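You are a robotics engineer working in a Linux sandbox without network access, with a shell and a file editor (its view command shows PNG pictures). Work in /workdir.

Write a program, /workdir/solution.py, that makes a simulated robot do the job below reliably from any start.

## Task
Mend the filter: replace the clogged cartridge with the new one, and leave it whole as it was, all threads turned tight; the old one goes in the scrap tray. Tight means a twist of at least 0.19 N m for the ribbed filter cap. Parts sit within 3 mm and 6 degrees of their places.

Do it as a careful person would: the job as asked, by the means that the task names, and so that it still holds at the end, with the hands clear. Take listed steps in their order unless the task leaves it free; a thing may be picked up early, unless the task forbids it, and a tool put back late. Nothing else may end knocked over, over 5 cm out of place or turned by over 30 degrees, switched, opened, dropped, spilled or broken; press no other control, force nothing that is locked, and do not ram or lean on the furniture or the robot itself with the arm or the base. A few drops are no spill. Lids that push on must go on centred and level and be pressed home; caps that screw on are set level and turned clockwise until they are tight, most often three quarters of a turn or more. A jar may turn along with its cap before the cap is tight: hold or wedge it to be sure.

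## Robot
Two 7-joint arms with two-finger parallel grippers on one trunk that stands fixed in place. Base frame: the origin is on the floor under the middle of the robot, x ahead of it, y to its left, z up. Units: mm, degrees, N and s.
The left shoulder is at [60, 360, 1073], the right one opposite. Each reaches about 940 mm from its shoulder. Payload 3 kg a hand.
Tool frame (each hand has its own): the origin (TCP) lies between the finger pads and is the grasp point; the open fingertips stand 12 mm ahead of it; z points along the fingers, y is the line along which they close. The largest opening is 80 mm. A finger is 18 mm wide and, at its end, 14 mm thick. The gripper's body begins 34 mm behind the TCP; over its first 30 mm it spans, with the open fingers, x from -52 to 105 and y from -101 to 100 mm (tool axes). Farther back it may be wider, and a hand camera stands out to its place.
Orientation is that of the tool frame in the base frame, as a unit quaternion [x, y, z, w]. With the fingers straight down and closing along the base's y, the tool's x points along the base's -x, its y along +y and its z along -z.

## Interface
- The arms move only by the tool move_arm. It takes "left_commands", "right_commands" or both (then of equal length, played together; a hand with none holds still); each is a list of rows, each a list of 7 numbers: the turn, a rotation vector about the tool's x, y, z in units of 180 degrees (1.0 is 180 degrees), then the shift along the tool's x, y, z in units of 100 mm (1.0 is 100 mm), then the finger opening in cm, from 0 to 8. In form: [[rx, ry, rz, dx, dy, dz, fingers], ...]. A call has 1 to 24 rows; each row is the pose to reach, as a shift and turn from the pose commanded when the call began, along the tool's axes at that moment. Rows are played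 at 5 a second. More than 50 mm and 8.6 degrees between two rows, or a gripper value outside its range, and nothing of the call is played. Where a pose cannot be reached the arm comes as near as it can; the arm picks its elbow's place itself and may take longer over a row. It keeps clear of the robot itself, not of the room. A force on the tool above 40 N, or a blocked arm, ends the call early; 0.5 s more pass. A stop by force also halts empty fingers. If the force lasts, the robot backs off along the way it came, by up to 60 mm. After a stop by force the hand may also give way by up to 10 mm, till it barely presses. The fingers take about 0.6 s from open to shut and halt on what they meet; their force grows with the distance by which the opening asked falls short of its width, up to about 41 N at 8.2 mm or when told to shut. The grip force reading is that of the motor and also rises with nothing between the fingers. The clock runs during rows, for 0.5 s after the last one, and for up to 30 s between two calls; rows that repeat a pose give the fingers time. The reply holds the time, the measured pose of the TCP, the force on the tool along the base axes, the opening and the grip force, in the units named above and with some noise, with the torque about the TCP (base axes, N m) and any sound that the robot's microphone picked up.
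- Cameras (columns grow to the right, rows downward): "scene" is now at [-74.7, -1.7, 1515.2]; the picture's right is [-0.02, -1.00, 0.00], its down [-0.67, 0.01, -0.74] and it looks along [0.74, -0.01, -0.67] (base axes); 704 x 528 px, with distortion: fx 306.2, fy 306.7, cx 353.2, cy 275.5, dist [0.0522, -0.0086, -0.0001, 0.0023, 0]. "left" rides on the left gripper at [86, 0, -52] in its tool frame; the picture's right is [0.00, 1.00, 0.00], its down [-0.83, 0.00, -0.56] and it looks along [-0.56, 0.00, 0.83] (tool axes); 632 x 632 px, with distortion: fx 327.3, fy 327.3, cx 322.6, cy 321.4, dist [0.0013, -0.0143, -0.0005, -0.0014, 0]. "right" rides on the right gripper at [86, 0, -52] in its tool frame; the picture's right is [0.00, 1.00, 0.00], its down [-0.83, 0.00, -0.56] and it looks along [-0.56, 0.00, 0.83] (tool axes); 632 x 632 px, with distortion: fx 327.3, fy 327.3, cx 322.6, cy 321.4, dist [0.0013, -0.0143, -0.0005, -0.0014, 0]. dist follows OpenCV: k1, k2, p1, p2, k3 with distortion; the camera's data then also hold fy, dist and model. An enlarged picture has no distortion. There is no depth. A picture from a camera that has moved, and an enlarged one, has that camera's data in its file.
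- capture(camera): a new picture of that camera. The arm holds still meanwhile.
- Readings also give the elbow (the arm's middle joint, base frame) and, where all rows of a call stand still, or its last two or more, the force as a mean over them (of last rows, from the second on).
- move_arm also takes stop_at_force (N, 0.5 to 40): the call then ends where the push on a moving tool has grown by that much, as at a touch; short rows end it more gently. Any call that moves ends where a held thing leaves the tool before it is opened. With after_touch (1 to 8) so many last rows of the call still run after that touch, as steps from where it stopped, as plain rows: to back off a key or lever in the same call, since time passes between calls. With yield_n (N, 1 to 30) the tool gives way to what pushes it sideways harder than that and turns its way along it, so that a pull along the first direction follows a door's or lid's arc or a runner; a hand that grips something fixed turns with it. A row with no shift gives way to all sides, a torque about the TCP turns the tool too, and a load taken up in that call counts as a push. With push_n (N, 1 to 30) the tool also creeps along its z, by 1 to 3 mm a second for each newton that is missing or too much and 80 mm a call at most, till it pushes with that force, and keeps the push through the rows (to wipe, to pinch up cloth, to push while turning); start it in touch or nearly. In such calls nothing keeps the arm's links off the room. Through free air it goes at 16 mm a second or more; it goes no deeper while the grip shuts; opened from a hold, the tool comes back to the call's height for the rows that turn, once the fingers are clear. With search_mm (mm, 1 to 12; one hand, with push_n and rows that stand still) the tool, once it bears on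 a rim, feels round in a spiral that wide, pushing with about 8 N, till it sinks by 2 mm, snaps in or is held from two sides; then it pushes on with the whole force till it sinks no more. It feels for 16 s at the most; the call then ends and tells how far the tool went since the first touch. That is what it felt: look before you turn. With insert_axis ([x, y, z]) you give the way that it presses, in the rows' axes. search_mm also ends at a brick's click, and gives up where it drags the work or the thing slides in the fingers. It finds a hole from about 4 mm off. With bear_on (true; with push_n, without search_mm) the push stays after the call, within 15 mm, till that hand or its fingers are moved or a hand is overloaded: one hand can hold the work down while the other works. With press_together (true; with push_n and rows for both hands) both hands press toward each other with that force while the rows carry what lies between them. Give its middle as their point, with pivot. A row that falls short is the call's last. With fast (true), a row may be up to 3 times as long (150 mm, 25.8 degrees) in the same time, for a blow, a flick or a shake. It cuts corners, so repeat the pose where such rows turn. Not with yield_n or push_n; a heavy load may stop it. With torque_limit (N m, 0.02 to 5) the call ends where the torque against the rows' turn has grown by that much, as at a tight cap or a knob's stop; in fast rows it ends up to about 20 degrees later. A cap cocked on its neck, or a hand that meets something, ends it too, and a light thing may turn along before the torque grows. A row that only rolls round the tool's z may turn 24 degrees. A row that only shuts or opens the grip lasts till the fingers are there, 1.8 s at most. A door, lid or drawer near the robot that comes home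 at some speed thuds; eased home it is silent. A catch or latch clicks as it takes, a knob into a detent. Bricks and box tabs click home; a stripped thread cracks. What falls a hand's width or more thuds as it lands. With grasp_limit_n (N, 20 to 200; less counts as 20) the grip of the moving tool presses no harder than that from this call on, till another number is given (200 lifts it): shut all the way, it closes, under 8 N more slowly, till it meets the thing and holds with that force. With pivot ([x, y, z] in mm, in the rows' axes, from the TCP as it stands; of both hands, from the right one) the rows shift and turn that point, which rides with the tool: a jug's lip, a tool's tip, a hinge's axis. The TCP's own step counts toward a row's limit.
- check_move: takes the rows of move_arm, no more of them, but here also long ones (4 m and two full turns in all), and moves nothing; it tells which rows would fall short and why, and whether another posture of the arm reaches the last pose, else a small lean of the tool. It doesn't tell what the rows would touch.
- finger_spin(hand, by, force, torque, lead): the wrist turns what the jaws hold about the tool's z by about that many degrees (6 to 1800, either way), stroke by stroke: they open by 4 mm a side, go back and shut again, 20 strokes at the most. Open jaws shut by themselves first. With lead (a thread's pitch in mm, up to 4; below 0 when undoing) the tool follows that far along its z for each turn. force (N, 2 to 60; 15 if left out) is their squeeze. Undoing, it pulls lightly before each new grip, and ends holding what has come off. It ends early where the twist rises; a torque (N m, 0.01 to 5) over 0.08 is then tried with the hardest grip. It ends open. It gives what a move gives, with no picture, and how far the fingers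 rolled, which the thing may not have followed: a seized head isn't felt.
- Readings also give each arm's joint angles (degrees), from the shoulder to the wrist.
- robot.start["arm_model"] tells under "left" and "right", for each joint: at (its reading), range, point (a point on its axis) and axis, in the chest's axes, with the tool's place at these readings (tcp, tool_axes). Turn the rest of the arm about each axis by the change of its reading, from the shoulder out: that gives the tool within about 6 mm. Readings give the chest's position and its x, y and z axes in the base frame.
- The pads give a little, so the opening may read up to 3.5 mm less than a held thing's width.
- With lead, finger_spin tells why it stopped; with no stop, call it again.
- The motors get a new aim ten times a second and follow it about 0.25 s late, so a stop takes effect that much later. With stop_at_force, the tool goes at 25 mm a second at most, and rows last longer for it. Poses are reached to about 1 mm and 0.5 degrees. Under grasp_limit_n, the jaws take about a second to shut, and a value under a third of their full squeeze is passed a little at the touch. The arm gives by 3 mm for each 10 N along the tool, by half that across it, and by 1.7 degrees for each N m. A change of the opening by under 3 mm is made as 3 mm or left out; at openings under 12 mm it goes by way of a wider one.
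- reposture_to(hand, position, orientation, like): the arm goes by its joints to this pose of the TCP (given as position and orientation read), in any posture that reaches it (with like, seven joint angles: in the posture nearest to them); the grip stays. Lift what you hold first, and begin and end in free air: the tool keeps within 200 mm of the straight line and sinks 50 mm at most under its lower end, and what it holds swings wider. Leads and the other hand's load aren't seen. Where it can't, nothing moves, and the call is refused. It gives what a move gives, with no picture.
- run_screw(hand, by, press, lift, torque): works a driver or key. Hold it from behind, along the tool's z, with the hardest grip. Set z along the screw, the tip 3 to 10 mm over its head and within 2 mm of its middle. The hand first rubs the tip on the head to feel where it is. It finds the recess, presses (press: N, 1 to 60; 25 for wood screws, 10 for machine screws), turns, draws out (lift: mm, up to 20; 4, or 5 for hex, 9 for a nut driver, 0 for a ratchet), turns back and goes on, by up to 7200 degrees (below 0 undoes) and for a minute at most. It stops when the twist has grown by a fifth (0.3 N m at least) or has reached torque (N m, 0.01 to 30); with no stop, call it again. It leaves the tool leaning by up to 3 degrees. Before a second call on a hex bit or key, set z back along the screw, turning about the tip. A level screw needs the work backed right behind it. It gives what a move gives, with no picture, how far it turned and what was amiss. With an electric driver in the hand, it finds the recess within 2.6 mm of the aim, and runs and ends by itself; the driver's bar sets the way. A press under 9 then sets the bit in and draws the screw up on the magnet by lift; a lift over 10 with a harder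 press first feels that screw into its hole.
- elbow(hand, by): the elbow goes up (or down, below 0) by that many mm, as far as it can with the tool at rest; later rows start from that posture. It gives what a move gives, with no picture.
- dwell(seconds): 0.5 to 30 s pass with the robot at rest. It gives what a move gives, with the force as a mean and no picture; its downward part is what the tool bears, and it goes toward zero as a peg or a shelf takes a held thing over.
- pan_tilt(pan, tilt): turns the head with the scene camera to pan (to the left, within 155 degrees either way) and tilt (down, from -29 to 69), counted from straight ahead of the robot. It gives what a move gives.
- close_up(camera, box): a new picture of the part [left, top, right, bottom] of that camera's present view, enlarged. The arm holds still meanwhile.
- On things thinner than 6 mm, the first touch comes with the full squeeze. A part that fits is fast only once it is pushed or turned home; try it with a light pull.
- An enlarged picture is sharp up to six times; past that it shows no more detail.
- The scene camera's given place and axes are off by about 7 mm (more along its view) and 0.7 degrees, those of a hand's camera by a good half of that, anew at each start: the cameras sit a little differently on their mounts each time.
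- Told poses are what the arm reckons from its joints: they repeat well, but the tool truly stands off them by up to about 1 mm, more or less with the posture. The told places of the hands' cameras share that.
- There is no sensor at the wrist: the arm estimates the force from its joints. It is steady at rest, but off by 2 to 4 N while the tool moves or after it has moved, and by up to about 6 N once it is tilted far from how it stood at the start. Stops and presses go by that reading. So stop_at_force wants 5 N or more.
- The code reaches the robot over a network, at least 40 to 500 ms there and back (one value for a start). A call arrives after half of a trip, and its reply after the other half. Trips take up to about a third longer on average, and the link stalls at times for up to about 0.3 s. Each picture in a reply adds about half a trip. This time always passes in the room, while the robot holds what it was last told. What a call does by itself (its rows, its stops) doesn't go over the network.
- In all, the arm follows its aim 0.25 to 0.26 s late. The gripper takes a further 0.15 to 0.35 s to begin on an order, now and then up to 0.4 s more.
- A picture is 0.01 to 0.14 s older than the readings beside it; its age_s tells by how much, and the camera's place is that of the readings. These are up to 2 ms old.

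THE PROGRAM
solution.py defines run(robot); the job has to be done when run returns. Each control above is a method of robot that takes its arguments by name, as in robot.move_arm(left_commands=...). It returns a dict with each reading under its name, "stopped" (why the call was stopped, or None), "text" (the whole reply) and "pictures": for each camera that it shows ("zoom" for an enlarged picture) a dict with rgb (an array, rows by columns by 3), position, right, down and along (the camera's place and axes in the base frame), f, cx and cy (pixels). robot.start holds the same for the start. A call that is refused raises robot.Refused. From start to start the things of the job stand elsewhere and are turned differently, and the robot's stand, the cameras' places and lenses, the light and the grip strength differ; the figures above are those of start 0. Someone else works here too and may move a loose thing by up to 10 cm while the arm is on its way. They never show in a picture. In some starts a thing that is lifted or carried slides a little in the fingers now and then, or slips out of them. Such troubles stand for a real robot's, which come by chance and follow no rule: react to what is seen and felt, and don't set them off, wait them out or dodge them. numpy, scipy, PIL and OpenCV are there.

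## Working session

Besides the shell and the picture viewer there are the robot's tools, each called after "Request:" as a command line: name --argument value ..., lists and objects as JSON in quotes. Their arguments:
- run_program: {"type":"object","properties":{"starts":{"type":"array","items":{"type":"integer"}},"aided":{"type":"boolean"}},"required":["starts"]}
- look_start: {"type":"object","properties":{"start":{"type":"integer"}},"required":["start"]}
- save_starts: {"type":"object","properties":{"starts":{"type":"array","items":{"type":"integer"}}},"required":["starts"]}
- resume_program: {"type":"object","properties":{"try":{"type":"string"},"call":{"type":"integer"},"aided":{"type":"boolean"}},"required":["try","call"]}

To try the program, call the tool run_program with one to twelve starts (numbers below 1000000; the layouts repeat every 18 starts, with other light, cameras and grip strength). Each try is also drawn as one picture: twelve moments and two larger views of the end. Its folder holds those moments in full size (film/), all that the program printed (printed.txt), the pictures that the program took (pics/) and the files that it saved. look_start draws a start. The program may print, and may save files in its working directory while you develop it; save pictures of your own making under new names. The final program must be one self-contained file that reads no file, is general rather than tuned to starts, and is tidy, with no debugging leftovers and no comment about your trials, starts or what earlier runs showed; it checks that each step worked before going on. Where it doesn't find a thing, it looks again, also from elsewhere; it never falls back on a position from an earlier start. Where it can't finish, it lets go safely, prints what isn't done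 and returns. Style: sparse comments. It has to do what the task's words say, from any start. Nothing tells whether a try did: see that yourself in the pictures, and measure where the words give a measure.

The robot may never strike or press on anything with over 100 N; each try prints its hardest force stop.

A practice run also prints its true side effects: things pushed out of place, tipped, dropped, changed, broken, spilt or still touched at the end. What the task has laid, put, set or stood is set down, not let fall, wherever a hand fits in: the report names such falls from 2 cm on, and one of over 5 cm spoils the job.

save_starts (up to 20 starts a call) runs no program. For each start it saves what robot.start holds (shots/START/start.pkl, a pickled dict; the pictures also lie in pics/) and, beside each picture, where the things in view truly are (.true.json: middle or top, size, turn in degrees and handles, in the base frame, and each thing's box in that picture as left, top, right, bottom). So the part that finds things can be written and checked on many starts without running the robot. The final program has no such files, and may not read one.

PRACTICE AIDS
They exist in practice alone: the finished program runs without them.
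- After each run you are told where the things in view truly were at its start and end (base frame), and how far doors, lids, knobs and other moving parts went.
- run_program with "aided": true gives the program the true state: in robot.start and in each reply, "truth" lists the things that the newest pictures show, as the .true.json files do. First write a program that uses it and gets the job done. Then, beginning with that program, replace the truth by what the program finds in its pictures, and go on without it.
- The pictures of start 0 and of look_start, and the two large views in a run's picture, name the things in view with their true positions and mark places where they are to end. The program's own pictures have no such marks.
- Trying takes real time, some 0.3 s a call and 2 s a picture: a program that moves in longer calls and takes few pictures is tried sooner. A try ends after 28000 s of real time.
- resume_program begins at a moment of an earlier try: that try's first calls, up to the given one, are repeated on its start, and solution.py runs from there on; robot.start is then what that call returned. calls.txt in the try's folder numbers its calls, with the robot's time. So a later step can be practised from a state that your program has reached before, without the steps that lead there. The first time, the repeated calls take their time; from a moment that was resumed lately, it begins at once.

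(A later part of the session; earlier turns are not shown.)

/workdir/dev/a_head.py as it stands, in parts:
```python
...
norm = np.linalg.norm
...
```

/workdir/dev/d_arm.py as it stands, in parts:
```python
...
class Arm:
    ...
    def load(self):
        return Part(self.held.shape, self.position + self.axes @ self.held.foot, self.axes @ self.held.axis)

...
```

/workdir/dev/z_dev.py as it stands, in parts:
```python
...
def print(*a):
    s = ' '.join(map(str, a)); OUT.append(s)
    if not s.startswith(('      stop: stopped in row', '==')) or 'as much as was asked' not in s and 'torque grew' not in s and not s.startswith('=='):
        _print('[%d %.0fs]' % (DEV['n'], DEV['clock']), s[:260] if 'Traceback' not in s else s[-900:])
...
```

Request:
run_program --starts '[1,2,3,4,5,6,7,8,10,11,12,14]' --aided true

```text
start 1: the program ran to its end; ended at 539 s after 241 calls; force stops 0; side effects: none; picture: runs/016_start1/film.png
truly, at the start (base frame, mm): washer filter body middle [578.0, -100.0, 802.0], turned -73.0 degrees; cartridge middle [604.0, -290.0, 794.0], turned -173.0 degrees; ribbed filter cap middle [578.0, -100.0, 882.0], turned -73.0 degrees; clogged cartridge middle [578.0, -100.0, 837.0], turned -73.0 degrees; scrap tray top [620.0, 260.0, 744.0], turned -90.0 degrees; scrap tray middle [620.0, 260.0, 757.0], turned -90.0 degrees
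truly, at the end (base frame, mm): washer filter body middle [578.0, -100.0, 802.0], turned -73.0 degrees; cartridge middle [578.0, -100.0, 837.0], turned -155.0 degrees; ribbed filter cap middle [578.0, -100.0, 882.0], turned -49.0 degrees; clogged cartridge middle [619.0, 270.0, 798.0], turned -49.0 degrees; scrap tray top [620.0, 260.0, 744.0], turned -90.0 degrees; scrap tray middle [620.0, 260.0, 757.0], turned -90.0 degrees
[241 539s] The filter is mended.
[241 539s] cpu 13.812552086 clock 538.9

start 2: the program ran to its end; ended at 606 s after 243 calls; force stops 0; side effects: none; picture: runs/016_start2/film.png
truly, at the start (base frame, mm): washer filter body middle [676.0, -34.0, 802.0], turned -95.0 degrees; cartridge middle [772.0, -208.0, 794.0], turned 131.0 degrees; ribbed filter cap middle [676.0, -34.0, 882.0], turned -95.0 degrees; clogged cartridge middle [676.0, -34.0, 837.0], turned -95.0 degrees; scrap tray top [720.0, 210.0, 744.0], turned -90.0 degrees; scrap tray middle [720.0, 210.0, 757.0], turned -90.0 degrees
truly, at the end (base frame, mm): washer filter body middle [676.0, -34.0, 802.0], turned -95.0 degrees; cartridge middle [676.0, -34.0, 837.0], turned 152.0 degrees; ribbed filter cap middle [676.0, -34.0, 882.0], turned -117.0 degrees; clogged cartridge middle [725.0, 214.0, 798.0], turned -80.0 degrees; scrap tray top [720.0, 210.0, 744.0], turned -90.0 degrees; scrap tray middle [720.0, 210.0, 757.0], turned -90.0 degrees
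[243 606s]       stop: stopped in row 14 (left hand): the arm was blocked (forearm on something outside); the commanded pose is now the measured one
[243 606s]       extra 243 {'the left forearm leant on something, up to 70 N': '', 'hardest press of base, trunk or arm so far': '67 N', 'stops so far': 1}
[243 606s] Trouble: the left arm was stopped.
[243 606s] The filter is mended.
[243 606s] cpu 13.800484516000001 clock 606.2

start 3: the program ran to its end; ended at 549 s after 240 calls; force stops 0; side effects: none; picture: runs/016_start3/film.png
truly, at the start (base frame, mm): washer filter body middle [759.0, -148.0, 802.0], turned -152.0 degrees; cartridge middle [719.0, -304.0, 794.0], turned 58.0 degrees; ribbed filter cap middle [759.0, -148.0, 882.0], turned -152.0 degrees; clogged cartridge middle [759.0, -148.0, 837.0], turned -152.0 degrees; scrap tray top [720.0, 260.0, 744.0], turned -90.0 degrees; scrap tray middle [720.0, 260.0, 757.0], turned -90.0 degrees
truly, at the end (base frame, mm): washer filter body middle [759.0, -149.0, 802.0], turned -152.0 degrees; cartridge middle [758.0, -148.0, 837.0], turned 76.0 degrees; ribbed filter cap middle [759.0, -149.0, 882.0], turned 161.0 degrees; clogged cartridge middle [717.0, 265.0, 798.0], turned -129.0 degrees; scrap tray top [720.0, 260.0, 744.0], turned -90.0 degrees
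[240 549s]       stop: stopped in row 17 (left hand): the arm was blocked; the commanded pose is now the measured one
[240 549s]       extra 240 {'the left forearm leant on something, up to 23 N': '', 'stops so far': 1}
[240 549s] Trouble: the left arm was stopped.
[240 549s] The filter is mended.
[240 549s] cpu 14.489715001 clock 549.3

start 4: the program ran to its end; ended at 512 s after 244 calls; force stops 0; side effects: none; picture: runs/016_start4/film.png
truly, at the start (base frame, mm): washer filter body middle [751.0, 17.0, 802.0], turned -137.0 degrees; cartridge middle [592.0, -7.0, 794.0], turned -3.0 degrees; ribbed filter cap middle [751.0, 17.0, 882.0], turned -137.0 degrees; clogged cartridge middle [751.0, 17.0, 837.0], turned -137.0 degrees; scrap tray top [720.0, 310.0, 744.0], turned -90.0 degrees; scrap tray middle [720.0, 310.0, 757.0], turned -90.0 degrees
truly, at the end (base frame, mm): washer filter body middle [751.0, 17.0, 802.0], turned -137.0 degrees; cartridge middle [752.0, 17.0, 837.0], turned -4.0 degrees; ribbed filter cap middle [751.0, 17.0, 882.0], turned -138.0 degrees; clogged cartridge middle [725.0, 317.0, 798.0], turned -110.0 degrees; scrap tray top [720.0, 310.0, 744.0], turned -90.0 degrees
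[244 512s] The filter is mended.
[244 512s] cpu 13.502057857 clock 511.9

start 5: the program did not end by itself; ended at 64 s after 29 calls; force stops 0; side effects: none; picture: runs/016_start5/film.png
truly, at the start (base frame, mm): washer filter body middle [643.0, -162.0, 802.0], turned -126.0 degrees; cartridge middle [483.0, -85.0, 794.0], turned 154.0 degrees; ribbed filter cap middle [643.0, -162.0, 882.0], turned -126.0 degrees; clogged cartridge middle [643.0, -162.0, 837.0], turned -126.0 degrees; scrap tray top [570.0, 210.0, 744.0], turned -90.0 degrees; scrap tray middle [570.0, 210.0, 757.0], turned -90.0 degrees
truly, at the end (base frame, mm): washer filter body middle [643.0, -162.0, 802.0], turned -126.0 degrees; cartridge middle [483.0, -85.0, 794.0], turned 154.0 degrees; ribbed filter cap middle [643.0, -162.0, 882.0], turned -126.0 degrees; clogged cartridge middle [643.0, -162.0, 837.0], turned -126.0 degrees; scrap tray top [570.0, 210.0, 744.0], turned -90.0 degrees; filter leaflet middle [870.0, -154.0, 873.0], turned -89.0 degrees; scrap tray middle [570.0, 210.0, 757.0], turned -90.0 degrees

start 6: the program ran to its end; ended at 697 s after 325 calls; force stops 1, the hardest at 40 N; side effects: none; picture: runs/016_start6/film.png
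truly, at the start (base frame, mm): washer filter body middle [713.0, -41.0, 802.0], turned -80.0 degrees; cartridge middle [652.0, -262.0, 794.0], turned -171.0 degrees; ribbed filter cap middle [713.0, -41.0, 882.0], turned -80.0 degrees; clogged cartridge middle [713.0, -41.0, 837.0], turned -80.0 degrees; scrap tray top [720.0, 210.0, 744.0], turned -90.0 degrees; scrap tray middle [720.0, 210.0, 757.0], turned -90.0 degrees
truly, at the end (base frame, mm): washer filter body middle [711.0, -42.0, 802.0], turned -80.0 degrees; cartridge middle [711.0, -41.0, 837.0], turned -157.0 degrees; ribbed filter cap middle [711.0, -42.0, 882.0], turned 78.0 degrees; clogged cartridge middle [720.0, 217.0, 798.0], turned -69.0 degrees; scrap tray top [720.0, 210.0, 744.0], turned -90.0 degrees; scrap tray middle [720.0, 210.0, 757.0], turned -90.0 degrees
', 'stops so far': '11, the hardest at 40 N'}
[304 654s]       extra 304 {'hardest press of base, trunk or arm so far': '45 N', 'stops so far': '11, the hardest at 40 N'}
[305 656s]       extra 305 {'hardest press of base, trunk or arm so far': '45 N', 'stops so far': '11, the hardest at 40 N'}
[306 658s]       extra 306 {'hardest press of base, trunk or arm so far': '45 N', 'stops so far': '11, the hardest at 40 N'}
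[307 662s]       extra 307 {'hardest press of base, trunk or arm so far': '45 N', 'stops so far': '11, the hardest at 40 N'}
[308 663s]       extra 308 {'hardest press of base, trunk or arm so far': '45 N', 'stops so far': '11, the hardest at 40 N'}
[309 664s]       extra 309 {'hardest press of base, trunk or arm so far': '45 N', 'stops so far': '11, the hardest at 40 N'}
[310 665s]       extra 310 {'hardest press of base, trunk or arm so far': '45 N', 'stops so far': '11, the hardest at 40 N'}
[311 666s]       extra 311 {'hardest press of base, trunk or arm so far': '45 N', 'stops so far': '11, the hardest at 40 N'}
[312 668s]       extra 312 {'hardest press of base, trunk or arm so far': '45 N', 'stops so far': '11, the hardest at 40 N'}
[313 669s]       extra 313 {'hardest press of base, trunk or arm so far': '45 N', 'stops so far': '11, the hardest at 40 N'}
[314 671s]       extra 314 {'hardest press of base, trunk or arm so far': '45 N', 'stops so far': '11, the hardest at 40 N'}
[315 673s]       extra 315 {'hardest press of base, trunk or arm so far': '45 N', 'stops so far': '11, the hardest at 40 N'}
[317 678s]       extra 317 {'hardest press of base, trunk or arm so far': '45 N', 'stops so far': '11, the hardest at 40 N'}
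[319 683s]       extra 319 {'hardest press of base, trunk or arm so far': '45 N', 'stops so far': '11, the hardest at 40 N'}
[321 688s]       extra 321 {'hardest press of base, trunk or arm so far': '45 N', 'stops so far': '11, the hardest at 40 N'}
[323 693s]       extra 323 {'hardest press of base, trunk or arm so far': '45 N', 'stops so far': '11, the hardest at 40 N'}
[325 697s]       stop: stopped in row 13 (left hand): the arm was blocked (forearm on something outside); the commanded pose is now the measured one
[325 697s]       extra 325 {'the left forearm leant on something, up to 60 N': '', 'hardest press of base, trunk or arm so far': '45 N', 'stops so far': '12, the hardest at 40 N'}
[325 697s] Trouble: the left arm was stopped.
[325 697s] The filter is mended.
[325 697s] cpu 15.872607229999998 clock 696.7

start 7: the program ran to its end; ended at 96 s after 49 calls; force stops 0; side effects: none; picture: runs/016_start7/film.png
truly, at the start (base frame, mm): washer filter body middle [560.0, -1.0, 802.0], turned -71.0 degrees; cartridge middle [658.0, -366.0, 794.0], turned 113.0 degrees; ribbed filter cap middle [560.0, -1.0, 882.0], turned -71.0 degrees; clogged cartridge middle [560.0, -1.0, 837.0], turned -71.0 degrees; scrap tray top [570.0, 310.0, 744.0], turned -90.0 degrees; scrap tray middle [570.0, 310.0, 757.0], turned -90.0 degrees
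truly, at the end (base frame, mm): washer filter body middle [560.0, -1.0, 802.0], turned -71.0 degrees; cartridge middle [658.0, -366.0, 794.0], turned 113.0 degrees; ribbed filter cap middle [560.0, -1.0, 882.0], turned -71.0 degrees; clogged cartridge middle [560.0, -1.0, 837.0], turned -71.0 degrees; scrap tray top [570.0, 310.0, 744.0], turned -90.0 degrees; scrap tray middle [570.0, 310.0, 757.0], turned -90.0 degrees
hardest press of base, trunk or arm so far': '53 N', 'stops so far': 4}
[37 77s] Trouble: the left arm was stopped.
[38 78s]       extra 38 {'the left forearm leant on something, up to 12 N': '', 'hardest press of base, trunk or arm so far': '53 N', 'stops so far': 4}
[39 79s]       extra 39 {'the left forearm leant on something, up to 26 N': '', 'hardest press of base, trunk or arm so far': '53 N', 'stops so far': 4}
[40 82s]       stop: stopped in row 2 (left hand): the arm was blocked (forearm on something outside); the commanded pose is now the measured one
[40 82s]       extra 40 {'the left forearm leant on something, up to 77 N': '', 'hardest press of base, trunk or arm so far': '73 N', 'stops so far': 5}
[40 82s] Trouble: the left arm was stopped.
[41 83s]       extra 41 {'hardest press of base, trunk or arm so far': '73 N', 'stops so far': 5}
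[42 84s]       extra 42 {'hardest press of base, trunk or arm so far': '73 N', 'stops so far': 5}
[43 87s]       stop: stopped in row 3 (left hand): the arm was blocked (forearm on something outside); the commanded pose is now the measured one
[43 87s]       extra 43 {'the left forearm leant on something, up to 48 N': '', 'hardest press of base, trunk or arm so far': '73 N', 'stops so far': 6}
[43 87s] Trouble: the left arm was stopped.
[44 88s]       extra 44 {'hardest press of base, trunk or arm so far': '73 N', 'stops so far': 6}
[45 89s]       extra 45 {'hardest press of base, trunk or arm so far': '73 N', 'stops so far': 6}
[46 92s]       stop: stopped in row 5 (left hand): the arm was blocked (forearm on something outside); the commanded pose is now the measured one
[46 92s]       extra 46 {'the left forearm leant on something, up to 50 N': '', 'hardest press of base, trunk or arm so far': '73 N', 'stops so far': 7}
[46 92s] Trouble: the left arm was stopped.
[47 93s]       extra 47 {'hardest press of base, trunk or arm so far': '73 N', 'stops so far': 7}
[48 94s]       extra 48 {'the left forearm leant on something, up to 13 N': '', 'hardest press of base, trunk or arm so far': '73 N', 'stops so far': 7}
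[49 96s]       stop: stopped in row 3 (left hand): the arm was blocked (forearm on something outside); the commanded pose is now the measured one
[49 96s]       extra 49 {'the left forearm leant on something, up to 30 N': '', 'hardest press of base, trunk or arm so far': '73 N', 'stops so far': 8}
[49 96s] Trouble: the left arm was stopped.
[49 96s] Not done: survey.
[49 96s] cpu 3.825123744 clock 95.9

start 8: the program ran to its end; ended at 586 s after 245 calls; force stops 0; side effects: none; picture: runs/016_start8/film.png
truly, at the start (base frame, mm): washer filter body middle [657.0, -13.0, 802.0], turned -88.0 degrees; cartridge middle [680.0, -210.0, 794.0], turned 5.0 degrees; ribbed filter cap middle [657.0, -13.0, 882.0], turned -88.0 degrees; clogged cartridge middle [657.0, -13.0, 837.0], turned -88.0 degrees; scrap tray top [620.0, 210.0, 744.0], turned -90.0 degrees; scrap tray middle [620.0, 210.0, 757.0], turned -90.0 degrees
truly, at the end (base frame, mm): washer filter body middle [657.0, -13.0, 802.0], turned -88.0 degrees; cartridge middle [656.0, -12.0, 837.0], turned 23.0 degrees; ribbed filter cap middle [657.0, -13.0, 882.0], turned -121.0 degrees; clogged cartridge middle [622.0, 218.0, 798.0], turned -77.0 degrees; scrap tray top [620.0, 210.0, 744.0], turned -90.0 degrees; scrap tray middle [620.0, 210.0, 757.0], turned -90.0 degrees
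[245 586s]       stop: stopped in row 11 (left hand): the arm was blocked (forearm on something outside); the commanded pose is now the measured one
[245 586s]       extra 245 {'the left forearm leant on something, up to 45 N': '', 'stops so far': 1}
[245 586s] Trouble: the left arm was stopped.
[245 586s] The filter is mended.
[245 586s] cpu 13.642769412 clock 586.2

start 10: the program ran to its end; ended at 543 s after 255 calls; force stops 0; side effects: none; picture: runs/016_start10/film.png
truly, at the start (base frame, mm): washer filter body middle [738.0, 26.0, 802.0], turned -122.0 degrees; cartridge middle [886.0, -87.0, 794.0], turned -103.0 degrees; ribbed filter cap middle [738.0, 26.0, 882.0], turned -122.0 degrees; clogged cartridge middle [738.0, 26.0, 837.0], turned -122.0 degrees; scrap tray top [670.0, 360.0, 744.0], turned -90.0 degrees; scrap tray middle [670.0, 360.0, 757.0], turned -90.0 degrees
truly, at the end (base frame, mm): washer filter body middle [738.0, 27.0, 802.0], turned -122.0 degrees; cartridge middle [739.0, 27.0, 837.0], turned -92.0 degrees; ribbed filter cap middle [738.0, 27.0, 882.0], turned -140.0 degrees; clogged cartridge middle [672.0, 369.0, 798.0], turned -98.0 degrees; scrap tray top [670.0, 360.0, 744.0], turned -90.0 degrees
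[171 363s] Trouble: the cap has moved.
[255 543s] The filter is mended.
[255 543s] cpu 15.443666017 clock 542.6

start 11: the program ran to its end; ended at 570 s after 243 calls; force stops 0; side effects: none; picture: runs/016_start11/film.png
truly, at the start (base frame, mm): washer filter body middle [725.0, -40.0, 802.0], turned -174.0 degrees; cartridge middle [622.0, -254.0, 794.0], turned 5.0 degrees; ribbed filter cap middle [725.0, -40.0, 882.0], turned -174.0 degrees; clogged cartridge middle [725.0, -40.0, 837.0], turned -174.0 degrees; scrap tray top [670.0, 260.0, 744.0], turned -90.0 degrees; scrap tray middle [670.0, 260.0, 757.0], turned -90.0 degrees
truly, at the end (base frame, mm): washer filter body middle [725.0, -40.0, 802.0], turned -174.0 degrees; cartridge middle [725.0, -39.0, 837.0], turned 9.0 degrees; ribbed filter cap middle [725.0, -40.0, 882.0], turned 155.0 degrees; clogged cartridge middle [672.0, 261.0, 798.0], turned -157.0 degrees; scrap tray top [670.0, 260.0, 744.0], turned -90.0 degrees
[243 570s] The filter is mended.
[243 570s] cpu 13.740450744 clock 570.1

start 12: the program ran to its end; ended at 564 s after 263 calls; force stops 0; side effects: none; picture: runs/016_start12/film.png
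truly, at the start (base frame, mm): washer filter body middle [689.0, -165.0, 802.0], turned -15.0 degrees; cartridge middle [515.0, -397.0, 794.0], turned -129.0 degrees; ribbed filter cap middle [689.0, -165.0, 882.0], turned -15.0 degrees; clogged cartridge middle [689.0, -165.0, 837.0], turned -15.0 degrees; scrap tray top [620.0, 210.0, 744.0], turned -90.0 degrees; scrap tray middle [620.0, 210.0, 757.0], turned -90.0 degrees; filter leaflet middle [928.0, -9.0, 873.0], turned -90.0 degrees
truly, at the end (base frame, mm): washer filter body middle [689.0, -165.0, 802.0], turned -15.0 degrees; cartridge middle [689.0, -165.0, 837.0], turned -115.0 degrees; cartridge stopper middle [689.0, -165.0, 896.0], turned -26.0 degrees; ribbed filter cap middle [689.0, -165.0, 882.0], turned -39.0 degrees; clogged cartridge middle [623.0, 212.0, 798.0], turned 7.0 degrees; scrap tray top [620.0, 210.0, 744.0], turned -90.0 degrees; scrap tray middle [620.0, 210.0, 757.0], turned -90.0 degrees
ps so far': 3}
[213 446s]       extra 213 {'stops so far': 3}
[214 448s]       extra 214 {'stops so far': 3}
[215 450s]       extra 215 {'stops so far': 3}
[216 452s]       extra 216 {'stops so far': 3}
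[217 454s]       extra 217 {'stops so far': 3}
[218 456s]       extra 218 {'stops so far': 3}
[219 459s]       extra 219 {'stops so far': 3}
[220 460s]       extra 220 {'stops so far': 3}
[221 463s]       extra 221 {'stops so far': 3}
[222 465s]       extra 222 {'stops so far': 3}
[223 468s]       extra 223 {'stops so far': 3}
[224 469s]       extra 224 {'stops so far': 3}
[225 471s]       extra 225 {'stops so far': 3}
[226 474s]       extra 226 {'stops so far': 3}
[227 477s]       extra 227 {'stops so far': 3}
[228 478s]       extra 228 {'stops so far': 3}
[229 481s]       extra 229 {'stops so far': 3}
[230 483s]       extra 230 {'stops so far': 3}
[231 486s]       extra 231 {'stops so far': 3}
[232 487s]       extra 232 {'stops so far': 3}
[233 489s]       extra 233 {'stops so far': 3}
[234 492s]       extra 234 {'stops so far': 3}
[235 496s]       extra 235 {'stops so far': 3}
[236 500s]       extra 236 {'stops so far': 3}
[237 504s]       extra 237 {'stops so far': 3}
[238 506s]       extra 238 {'stops so far': 3}
[239 508s]       extra 239 {'stops so far': 3}
[240 510s]       extra 240 {'stops so far': 3}
[241 515s]       extra 241 {'stops so far': 3}
[242 519s]       extra 242 {'stops so far': 3}
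[243 523s]       extra 243 {'stops so far': 3}
[244 525s]       extra 244 {'stops so far': 3}
[245 527s]       extra 245 {'stops so far': 3}
[246 529s]       extra 246 {'stops so far': 3}
[247 533s]       extra 247 {'stops so far': 3}
[248 534s]       extra 248 {'stops so far': 3}
[249 535s]       extra 249 {'stops so far': 3}
[250 536s]       extra 250 {'stops so far': 3}
[251 538s]       extra 251 {'stops so far': 3}
[252 540s]       extra 252 {'stops so far': 3}
[254 545s]       extra 254 {'stops so far': 3}
[256 550s]       extra 256 {'stops so far': 3}
[257 551s]       extra 257 {'stops so far': 3}
[259 556s]       extra 259 {'stops so far': 3}
[261 561s]       extra 261 {'stops so far': 3}
[263 564s]       stop: stopped in row 10 (left hand): the arm was blocked (forearm on something outside); the commanded pose is now the measured one
[263 564s]       extra 263 {'the left forearm leant on something, up to 59 N': '', 'stops so far': 4}
[263 564s] Trouble: the left arm was stopped.
[263 564s] The filter is mended.
[263 564s] cpu 16.849880209 clock 563.7

start 14: the program ran to its end; ended at 536 s after 241 calls; force stops 0; side effects: none; picture: runs/016_start14/film.png
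truly, at the start (base frame, mm): washer filter body middle [655.0, 52.0, 802.0], turned -103.0 degrees; cartridge middle [605.0, -134.0, 794.0], turned -36.0 degrees; ribbed filter cap middle [655.0, 52.0, 882.0], turned -103.0 degrees; clogged cartridge middle [655.0, 52.0, 837.0], turned -103.0 degrees; scrap tray top [670.0, 310.0, 744.0], turned -90.0 degrees; scrap tray middle [670.0, 310.0, 757.0], turned -90.0 degrees
truly, at the end (base frame, mm): washer filter body middle [655.0, 51.0, 802.0], turned -103.0 degrees; cartridge middle [655.0, 51.0, 837.0], turned -33.0 degrees; ribbed filter cap middle [655.0, 51.0, 882.0], turned 23.0 degrees; clogged cartridge middle [673.0, 313.0, 798.0], turned -72.0 degrees; scrap tray top [670.0, 310.0, 744.0], turned -90.0 degrees
[241 535s] The filter is mended.
[241 535s] cpu 13.318161344 clock 535.4
```

```bash
cd /workdir && for s in 5 7 12 6; do echo "=== $s"; ls runs/016_start$s; grep -v "extra.*{'\(hardest\|stops so far\)" runs/016_start$s/printed.txt | cut -c1-260 | head -30; done; echo; tail -8 runs/016_start5/calls.txt | cut -c1-250
```

```text
=== 5
calls.txt
film
film.png
pics
printed.txt
solution.py
=== 7
calls.txt
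film
film.png
log.txt
pics
printed.txt
rec.pkl
solution.py
[28 65s]       stop: stopped in row 12 (left hand): the arm was blocked (forearm on something outside); the commanded pose is now the measured one
[28 65s]       extra 28 {'the left forearm leant on something, up to 44 N': '', 'stops so far': 1}
[28 65s] Trouble: the left arm was stopped.
[31 69s]       stop: stopped in row 3 (left hand): the arm was blocked; the commanded pose is now the measured one
[31 69s]       extra 31 {'the left forearm leant on something, up to 18 N': '', 'stops so far': 2}
[31 69s] Trouble: the left arm was stopped.
[32 70s]       extra 32 {'the left forearm leant on something, up to 10 N': '', 'stops so far': 2}
[33 72s]       extra 33 {'the left forearm leant on something, up to 26 N': '', 'stops so far': 2}
[34 74s]       stop: stopped in row 2 (left hand): the arm was blocked (forearm on something outside); the commanded pose is now the measured one
[34 74s]       extra 34 {'the left forearm leant on something, up to 56 N': '', 'hardest press of base, trunk or arm so far': '53 N', 'stops so far': 3}
[34 74s] Trouble: the left arm was stopped.
[37 77s]       stop: stopped in row 3 (left hand): the arm was blocked (forearm on something outside); the commanded pose is now the measured one
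[37 77s]       extra 37 {'the left forearm leant on something, up to 28 N': '', 'hardest press of base, trunk or arm so far': '53 N', 'stops so far': 4}
[37 77s] Trouble: the left arm was stopped.
[38 78s]       extra 38 {'the left forearm leant on something, up to 12 N': '', 'hardest press of base, trunk or arm so far': '53 N', 'stops so far': 4}
[39 79s]       extra 39 {'the left forearm leant on something, up to 26 N': '', 'hardest press of base, trunk or arm so far': '53 N', 'stops so far': 4}
[40 82s]       stop: stopped in row 2 (left hand): the arm was blocked (forearm on something outside); the commanded pose is now the measured one
[40 82s]       extra 40 {'the left forearm leant on something, up to 77 N': '', 'hardest press of base, trunk or arm so far': '73 N', 'stops so far': 5}
[40 82s] Trouble: the left arm was stopped.
[43 87s]       stop: stopped in row 3 (left hand): the arm was blocked (forearm on something outside); the commanded pose is now the measured one
[43 87s]       extra 43 {'the left forearm leant on something, up to 48 N': '', 'hardest press of base, trunk or arm so far': '73 N', 'stops so far': 6}
[43 87s] Trouble: the left arm was stopped.
[46 92s]       stop: stopped in row 5 (left hand): the arm was blocked (forearm on something outside); the commanded pose is now the measured one
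[46 92s]       extra 46 {'the left forearm leant on something, up to 50 N': '', 'hardest press of base, trunk or arm so far': '73 N', 'stops so far': 7}
[46 92s] Trouble: the left arm was stopped.
[48 94s]       extra 48 {'the left forearm leant on something, up to 13 N': '', 'hardest press of base, trunk or arm so far': '73 N', 'stops so far': 7}
[49 96s]       stop: stopped in row 3 (left hand): the arm was blocked (forearm on something outside); the commanded pose is now the measured one
[49 96s]       extra 49 {'the left forearm leant on something, up to 30 N': '', 'hardest press of base, trunk or arm so far': '73 N', 'stops so far': 8}
[49 96s] Trouble: the left arm was stopped.
[49 96s] Not done: survey.
=== 12
calls.txt
film
film.png
log.txt
pics
printed.txt
rec.pkl
solution.py
[162 349s]       stop: stopped in row 23 (left hand): the arm was blocked; the commanded pose is now the measured one
[162 349s]       extra 162 {'the left forearm leant on something, up to 12 N': '', 'stops so far': 1}
[162 349s] Trouble: the left arm was stopped.
[163 350s]       extra 163 {'the left forearm leant on something, up to 7 N': '', 'stops so far': 1}
[164 351s]       extra 164 {'the left forearm leant on something, up to 10 N': '', 'stops so far': 1}
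[165 353s]       stop: stopped in row 2 (left hand): the arm was blocked; the commanded pose is now the measured one
[165 353s]       extra 165 {'the left forearm leant on something, up to 23 N': '', 'stops so far': 2}
[165 353s] Trouble: the left arm was stopped.
[168 357s]       stop: stopped in row 4 (left hand): the arm was blocked; the commanded pose is now the measured one
[168 357s]       extra 168 {'the left forearm leant on something, up to 26 N': '', 'stops so far': 3}
[168 357s] Trouble: the left arm was stopped.
[183 386s]       extra 183 {'2.45 times; it has an f, cx and cy of its own': ''}
[184 386s]       extra 184 {'2.45 times; it has an f, cx and cy of its own': ''}
[185 386s]       extra 185 {'2.45 times; it has an f, cx and cy of its own': ''}
[263 564s]       stop: stopped in row 10 (left hand): the arm was blocked (forearm on something outside); the commanded pose is now the measured one
[263 564s]       extra 263 {'the left forearm leant on something, up to 59 N': '', 'stops so far': 4}
[263 564s] Trouble: the left arm was stopped.
[263 564s] The filter is mended.
[263 564s] cpu 16.849880209 clock 563.7
=== 6
calls.txt
film
film.png
log.txt
pics
printed.txt
rec.pkl
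solution.py
[69 160s]       stop: stopped in row 6 (right hand): the held thing left the tool; the commanded pose is now the measured one
[69 160s] Trouble: the cap slipped out of the fingers.
[125 286s]       stop: stopped in row 2 (right hand): the force on the tool passed its limit at 40 N (the readings are from after the stop); the commanded pose is now the measured one
[125 286s] Trouble: the cap is stuck.
[165 365s]       stop: stopped in row 15 (left hand): the arm was blocked; the commanded pose is now the measured one
[165 365s]       extra 165 {'the left forearm leant on something, up to 23 N': '', 'stops so far': '2, the hardest at 40 N'}
[165 365s] Trouble: the left arm was stopped.
[168 369s]       stop: stopped in row 3 (left hand): the arm was blocked; the commanded pose is now the measured one
[168 369s]       extra 168 {'the left forearm leant on something, up to 19 N': '', 'stops so far': '3, the hardest at 40 N'}
[168 369s] Trouble: the left arm was stopped.
[169 370s]       extra 169 {'the left forearm leant on something, up to 8 N': '', 'stops so far': '3, the hardest at 40 N'}
[170 371s]       extra 170 {'the left forearm leant on something, up to 14 N': '', 'stops so far': '3, the hardest at 40 N'}
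[171 373s]       stop: stopped in row 2 (left hand): the arm was blocked (forearm on something outside); the commanded pose is now the measured one
[171 373s]       extra 171 {'the left forearm leant on something, up to 44 N': '', 'hardest press of base, trunk or arm so far': '44 N', 'stops so far': '4, the hardest at 40 N'}
[171 373s] Trouble: the left arm was stopped.
[174 377s]       stop: stopped in row 4 (left hand): the arm was blocked; the commanded pose is now the measured one
[174 377s]       extra 174 {'the left forearm leant on something, up to 26 N': '', 'hardest press of base, trunk or arm so far': '44 N', 'stops so far': '5, the hardest at 40 N'}
[174 377s] Trouble: the left arm was stopped.
[175 378s]       extra 175 {'the left forearm leant on something, up to 8 N': '', 'hardest press of base, trunk or arm so far': '44 N', 'stops so far': '5, the hardest at 40 N'}
[176 380s]       extra 176 {'the left forearm leant on something, up to 9 N': '', 'hardest press of base, trunk or arm so far': '44 N', 'stops so far': '5, the hardest at 40 N'}
[177 385s]       extra 177 {'the left forearm leant on something, up to 11 N': '', 'hardest press of base, trunk or arm so far': '44 N', 'stops so far': '5, the hardest at 40 N'}
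[179 390s]       extra 179 {'the left forearm leant on something, up to 8 N': '', 'hardest press of base, trunk or arm so far': '44 N', 'stops so far': '5, the hardest at 40 N'}
[181 394s]       extra 181 {'the left forearm leant on something, up to 11 N': '', 'hardest press of base, trunk or arm so far': '44 N', 'stops so far': '5, the hardest at 40 N'}
[183 399s]       extra 183 {'the left forearm leant on something, up to 6 N': '', 'hardest press of base, trunk or arm so far': '44 N', 'stops so far': '5, the hardest at 40 N'}
[185 401s]       extra 185 {'the left forearm leant on something, up to 8 N': '', 'hardest press of base, trunk or arm so far': '44 N', 'stops so far': '5, the hardest at 40 N'}
[187 405s]       extra 187 {'the left forearm leant on something, up to 7 N': '', 'hardest press of base, trunk or arm so far': '44 N', 'stops so far': '5, the hardest at 40 N'}
[188 407s]       extra 188 {'the left forearm leant on something, up to 5 N': '', 'hardest press of base, trunk or arm so far': '44 N', 'stops so far': '5, the hardest at 40 N'}
[189 409s]       extra 189 {'the left forearm leant on something, up to 6 N': '', 'hardest press of base, trunk or arm so far': '44 N', 'stops so far': '5, the hardest at 40 N'}
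[190 410s]       extra 190 {'the left forearm leant on something, up to 6 N': '', 'hardest press of base, trunk or arm so far': '44 N', 'stops so far': '5, the hardest at 40 N'}
[191 412s]       extra 191 {'the left forearm leant on something, up to 8 N': '', 'hardest press of base, trunk or arm so far': '44 N', 'stops so far': '5, the hardest at 40 N'}

22 47.9 s capture
23 53.4 s move_arm
24 56.6 s move_arm
25 56.7 s capture
26 61.0 s move_arm
27 61.1 s capture
28 63.5 s move_arm
29 63.6 s capture
```

View /workdir/runs/016_start7/film.png

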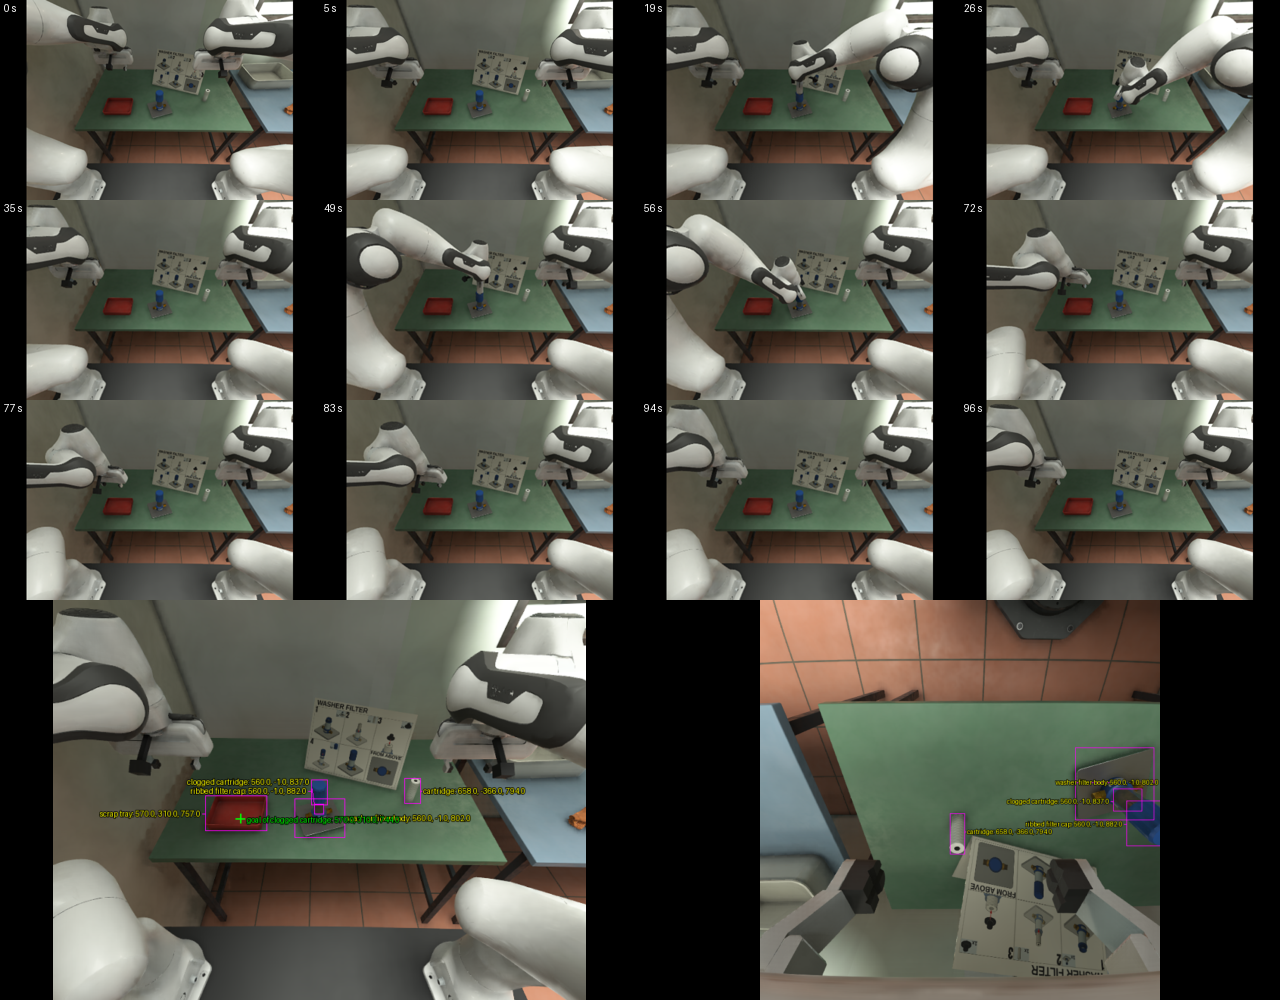

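```bash
cd /workdir && cat > dev/elb.py <<'E'
import pickle,sys,glob,numpy as np
np.set_printoptions(precision=0,suppress=True,linewidth=200)
for d in sys.argv[1:]:
    try: R=pickle.load(open(d+'/rec.pkl','rb'))
    except Exception: continue
    C=R['calls']
    el=np.array([c[2]['left_elbow'] for c in C if 'left_elbow' in c[2]]); er=np.array([c[2]['right_elbow'] for c in C if 'right_elbow' in c[2]])
    print(d,'left elbow max y',el[el[:,1].argmax()],'right min y',er[er[:,1].argmin()], 'min x', el[:,0].min(), er[:,0].min())
    for i,(n,kw,r) in enumerate(C):
        if any('leant' in k for k in r) and r.get('stopped'):
            print('    ',i,n,'elbow',np.array(r['left_elbow']),'tcp',np.array(r['left_position']),'q',np.array(r['left_joint angles']))
E
python3 dev/elb.py runs/015_* runs/016_*; cat runs/016_start5/calls.txt | head -30; cat runs/016_start5/printed.txt
```

```text
runs/015_start0 left elbow max y [ -69.  445. 1361.] right min y [ 264. -403. 1325.] min x -79.2 -79.2
runs/015_start13 left elbow max y [ -62.  479. 1351.] right min y [ -66. -456. 1359.] min x -79.0 -79.1
runs/015_start9 left elbow max y [ -71.  432. 1363.] right min y [ -74. -417. 1365.] min x -79.1 -78.9
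runs/016_start1 left elbow max y [ -64.  474. 1353.] right min y [ -73. -417. 1366.] min x -79.0 -79.0
runs/016_start10 left elbow max y [ -75.  421. 1364.] right min y [ -72. -431. 1363.] min x -80.1 -79.2
runs/016_start11 left elbow max y [ -63.  479. 1351.] right min y [ -71. -434. 1363.] min x -79.1 -78.9
runs/016_start12 left elbow max y [ -10.  434. 1383.] right min y [ -64. -474. 1353.] min x -79.2 -79.1
     162 move_arm elbow [ -10.  434. 1383.] tcp [ 441.  275. 1095.] q [ 32. -32. -18. 145.  -9.  64.  15.]
     165 move_arm elbow [ -15.  424. 1384.] tcp [ 440.  277. 1100.] q [ 28. -31. -15. 144.  -8.  65.  13.]
     168 move_arm elbow [ -45.  420. 1376.] tcp [ 422.  310. 1110.] q [ 21. -36. -12. 146.  -7.  68.  11.]
     263 move_arm elbow [  47.  433. 1391.] tcp [ 482.  297. 1046.] q [ 43. -23. -33. 143. -15.  58.  14.]
runs/016_start14 left elbow max y [ -68.  450. 1360.] right min y [ -77. -390. 1368.] min x -79.0 -79.1
runs/016_start2 left elbow max y [  25.  428. 1391.] right min y [ -76. -414. 1365.] min x -79.1 -80.1
     243 move_arm elbow [  25.  428. 1391.] tcp [ 475.  314. 1068.] q [ 35. -25. -26. 142. -13.  61.  14.]
runs/016_start3 left elbow max y [ -51.  483. 1355.] right min y [ -67. -459. 1357.] min x -78.0 -79.1
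     240 move_arm elbow [ -51.  483. 1355.] tcp [ 410.  346. 1114.] q [ 35. -43. -27. 147. -19.  73.  20.]
runs/016_start4 left elbow max y [ -71.  431. 1363.] right min y [ -71. -419. 1366.] min x -79.0 -79.0
runs/016_start6 left elbow max y [   7.  435. 1387.] right min y [ -76. -394. 1368.] min x -80.1 -79.2
     165 move_arm elbow [   7.  422. 1389.] tcp [ 463.  325. 1075.] q [ 28. -27. -21. 144. -11.  62.  11.]
     168 move_arm elbow [ -19.  431. 1382.] tcp [ 443.  332. 1093.] q [ 26. -32. -20. 145. -12.  66.  12.]
     171 move_arm elbow [ -27.  420. 1382.] tcp [ 437.  333. 1096.] q [ 22. -33. -16. 145. -10.  67.  10.]
     174 move_arm elbow [ -70.  430. 1364.] tcp [ 402.  348. 1119.] q [ 20. -41. -15. 148. -10.  72.  12.]
     197 move_arm elbow [ -71.  430. 1364.] tcp [ 402.  349. 1124.] q [ 20. -41. -15. 147. -10.  73.  12.]
     225 move_arm elbow [  22.  427. 1390.] tcp [ 463.  266. 1083.] q [ 37. -26. -22. 142. -11.  63.  16.]
     228 move_arm elbow [   8.  434. 1387.] tcp [ 454.  278. 1092.] q [ 36. -29. -21. 143. -12.  65.  16.]
     231 move_arm elbow [   2.  426. 1388.] tcp [ 451.  280. 1096.] q [ 32. -29. -18. 142. -10.  66.  15.]
     234 move_arm elbow [ -15.  433. 1382.] tcp [ 439.  296. 1104.] q [ 30. -32. -18. 144. -11.  68.  15.]
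     237 move_arm elbow [ -22.  423. 1383.] tcp [ 436.  299. 1109.] q [ 26. -32. -14. 143.  -9.  68.  13.]
     240 move_arm elbow [ -56.  419. 1373.] tcp [ 414.  330. 1115.] q [ 19. -38. -12. 146.  -8.  71.  11.]
     325 move_arm elbow [  45.  432. 1391.] tcp [ 491.  310. 1061.] q [ 41. -23. -33. 140. -14.  60.  14.]
runs/016_start7 left elbow max y [  38.  545. 1341.] right min y [ -78. -372. 1369.] min x -78.1 -78.0
     28 move_arm elbow [  51.  534. 1349.] tcp [ 456.  214. 1052.] q [-114.   40.  132.  153.  -37.   44.   31.]
     31 move_arm elbow [  38.  544. 1342.] tcp [ 449.  228. 1064.] q [-115.   44.  134.  153.  -36.   50.   32.]
     34 move_arm elbow [  31.  535. 1347.] tcp [ 447.  229. 1068.] q [-118.   42.  137.  152.  -33.   50.   30.]
     37 move_arm elbow [  20.  544. 1340.] tcp [ 442.  244. 1078.] q [-120.   45.  138.  152.  -33.   55.   30.]
     40 move_arm elbow [  10.  533. 1346.] tcp [ 438.  248. 1084.] q [-123.   44.  141.  152.  -30.   56.   28.]
     43 move_arm elbow [ -13.  529. 1343.] tcp [ 427.  277. 1098.] q [-128.   46.  145.  150.  -26.   62.   26.]
     46 move_arm elbow [ -41.  526. 1335.] tcp [ 407.  330. 1116.] q [-135.   48.  147.  148.  -25.   74.   26.]
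     49 move_arm elbow [ -42.  526. 1335.] tcp [ 405.  337. 1121.] q [-135.   48.  147.  147.  -25.   76.   26.]
runs/016_start8 left elbow max y [  26.  427. 1391.] right min y [ -75. -402. 1367.] min x -78.2 -78.8
     245 move_arm elbow [  26.  427. 1391.] tcp [ 470.  307. 1055.] q [ 34. -25. -26. 144. -12.  59.  12.]
1 2.0 s move_arm
2 5.4 s move_arm
3 5.5 s capture
4 10.3 s move_arm
5 10.3 s capture
6 13.9 s move_arm
7 14.0 s capture
8 19.5 s move_arm
9 22.7 s move_arm
10 22.8 s capture
11 27.1 s move_arm
12 27.1 s capture
13 29.6 s move_arm
14 29.7 s capture
15 32.0 s move_arm
16 36.0 s move_arm
17 37.6 s reposture_to
18 43.0 s move_arm
19 44.4 s move_arm
20 44.4 s capture
21 47.8 s move_arm
22 47.9 s capture
23 53.4 s move_arm
24 56.6 s move_arm
25 56.7 s capture
26 61.0 s move_arm
27 61.1 s capture
28 63.5 s move_arm
29 63.6 s capture
```

```bash
cd /workdir && python3 - <<'E'
import pickle,numpy as np
np.set_printoptions(precision=0,suppress=True,linewidth=200)
for d in ('runs/016_start7','runs/016_start2'):
    C=pickle.load(open(d+'/rec.pkl','rb'))['calls']
    print(d)
    last=None
    for i,(n,kw,r) in enumerate(C):
        if 'left_elbow' in r and (last is None or np.linalg.norm(np.array(r['left_elbow'])-last)>15):
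            last=np.array(r['left_elbow'])
            print(i,n,'elbow',last,'tcp',np.array(r['left_position']),'q',np.array(r['left_joint angles']))
E
```

```text
runs/016_start7
0 start elbow [ 122.  345. 1393.] tcp [ 579.  249. 1084.] q [  5.  -4.   7. 121.   0.  63.  12.]
2 move_arm elbow [ -78.  364. 1369.] tcp [ 400.  350. 1120.] q [  2. -40.   0. 148.   0.  72.   2.]
16 move_arm elbow [ 212.  280. 1351.] tcp [560.  -0. 986.] q [ 19.  17.  18. 109.  -7.  54.   5.]
20 move_arm elbow [ 229.  287. 1343.] tcp [560.  -2. 960.] q [ 12.  20.  25. 110. -11.  51. -46.]
23 move_arm elbow [ 190.  295. 1365.] tcp [546.   7. 951.] q [ 16.  12.  18. 133. -14.  10. -20.]
25 move_arm elbow [ 187.  258. 1356.] tcp [541.  12. 941.] q [ 44.  16. -11. 141. -11. -19.  11.]
28 move_arm elbow [  51.  534. 1349.] tcp [ 456.  214. 1052.] q [-114.   40.  132.  153.  -37.   44.   31.]
31 move_arm elbow [  38.  544. 1342.] tcp [ 449.  228. 1064.] q [-115.   44.  134.  153.  -36.   50.   32.]
37 move_arm elbow [  20.  544. 1340.] tcp [ 442.  244. 1078.] q [-120.   45.  138.  152.  -33.   55.   30.]
40 move_arm elbow [  10.  533. 1346.] tcp [ 438.  248. 1084.] q [-123.   44.  141.  152.  -30.   56.   28.]
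43 move_arm elbow [ -13.  529. 1343.] tcp [ 427.  277. 1098.] q [-128.   46.  145.  150.  -26.   62.   26.]
46 move_arm elbow [ -41.  526. 1335.] tcp [ 407.  330. 1116.] q [-135.   48.  147.  148.  -25.   74.   26.]
48 move_arm elbow [ -36.  539. 1329.] tcp [ 407.  330. 1121.] q [-132.   50.  145.  147.  -27.   76.   28.]
49 move_arm elbow [ -42.  526. 1335.] tcp [ 405.  337. 1121.] q [-135.   48.  147.  147.  -25.   76.   26.]
runs/016_start2
0 start elbow [ 169.  348. 1380.] tcp [ 631.  293. 1064.] q [  4.   5.   3. 113.  -0.  62.   7.]
2 move_arm elbow [ -78.  366. 1369.] tcp [ 400.  350. 1120.] q [  2. -40.  -0. 148.  -0.  72.   2.]
17 move_arm elbow [ 293.  243. 1270.] tcp [676. -33. 987.] q [ 22.  39.  15.  76. -10.  67.   5.]
19 move_arm elbow [ 285.  229. 1270.] tcp [673. -31. 962.] q [28. 38.  5. 79. -4. 63. 57.]
21 move_arm elbow [ 303.  257. 1265.] tcp [673. -31. 962.] q [ 16.  40.  23.  79. -16.  64. -44.]
22 move_arm elbow [ 313.  271. 1260.] tcp [673. -31. 962.] q [ 10.  42.  31.  79. -23.  65. -93.]
24 move_arm elbow [ 261.  275. 1316.] tcp [659. -22. 953.] q [ 17.  28.  16. 108. -17.  20. -18.]
26 move_arm elbow [ 248.  244. 1313.] tcp [653. -18. 943.] q [ 33.  28.  -2. 119. -13.  -9.  12.]
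28 move_arm elbow [ -77.  316. 1366.] tcp [ 400.  350. 1120.] q [-12. -40.  11. 148.   8.  72.  -6.]
86 move_arm elbow [ 297.  269. 1279.] tcp [666. -18. 973.] q [ 13.  37.  25.  82. -16.  64. -67.]
87 move_arm elbow [ 308.  259. 1260.] tcp [676. -33. 966.] q [ 15.  42.  25.  77. -18.  66. -71.]
89 move_arm elbow [ 290.  239. 1270.] tcp [675. -34. 980.] q [24. 38. 12. 77. -8. 66.  4.]
91 move_arm elbow [ 298.  231. 1255.] tcp [675. -35. 926.] q [25. 42. 10. 79. -9. 60.  8.]
93 move_arm elbow [ 308.  226. 1238.] tcp [676. -35. 880.] q [ 25.  45.  10.  80. -10.  55.   8.]
96 move_arm elbow [ 290.  236. 1269.] tcp [676. -34. 973.] q [25. 39. 11. 77. -9. 65.  7.]
98 move_arm elbow [ 276.  321. 1315.] tcp [724. 215. 986.] q [ 8. 28.  5. 93. -3. 60. -1.]
101 move_arm elbow [ 311.  315. 1277.] tcp [725. 215. 867.] q [ 9. 37.  4. 96. -4. 47. -0.]
105 move_arm elbow [ 320.  313. 1264.] tcp [725. 214. 842.] q [ 9. 40.  4. 96. -4. 44.  0.]
107 move_arm elbow [ 304.  317. 1286.] tcp [725. 215. 892.] q [ 9. 35.  4. 96. -4. 49. -0.]
110 move_arm elbow [ -79.  366. 1369.] tcp [ 400.  350. 1119.] q [  2. -40.  -0. 148.  -0.  72.   2.]
138 move_arm elbow [ 287.  247. 1279.] tcp [664. -19. 952.] q [ 22.  36.  12.  84.  -8.  60. -71.]
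139 move_arm elbow [ 298.  238. 1261.] tcp [675. -34. 946.] q [ 23.  40.  13.  78. -10.  62. -75.]
141 move_arm elbow [ 281.  219. 1268.] tcp [675. -34. 961.] q [32. 39.  0. 78. -0. 63. -0.]
143 move_arm elbow [ 293.  320. 1298.] tcp [725. 214. 926.] q [  8.  32.   5.  95.  -3.  53. -78.]
145 move_arm elbow [ 283.  295. 1303.] tcp [724. 212. 941.] q [19. 31. -7. 95.  4. 55. -3.]
149 move_arm elbow [ 305.  288. 1277.] tcp [724. 214. 870.] q [19. 37. -7. 96.  5. 48. -1.]
153 move_arm elbow [ 284.  295. 1301.] tcp [724. 214. 940.] q [19. 31. -8. 94.  4. 56. -0.]
154 move_arm elbow [ 288.  215. 1257.] tcp [676. -34. 938.] q [32. 41.  0. 77. -0. 63. -6.]
162 move_arm elbow [ -76.  413. 1365.] tcp [ 399.  350. 1119.] q [ 15. -41. -11. 148.  -8.  72.   9.]
239 move_arm elbow [ 291.  285. 1291.] tcp [724. 213. 908.] q [ 22.  34. -11.  96.   7.  51. -85.]
241 move_arm elbow [ 280.  256. 1291.] tcp [724. 212. 922.] q [ 34.  34. -25.  96.  17.  54. -10.]
243 move_arm elbow [  25.  428. 1391.] tcp [ 475.  314. 1068.] q [ 35. -25. -26. 142. -13.  61.  14.]
```

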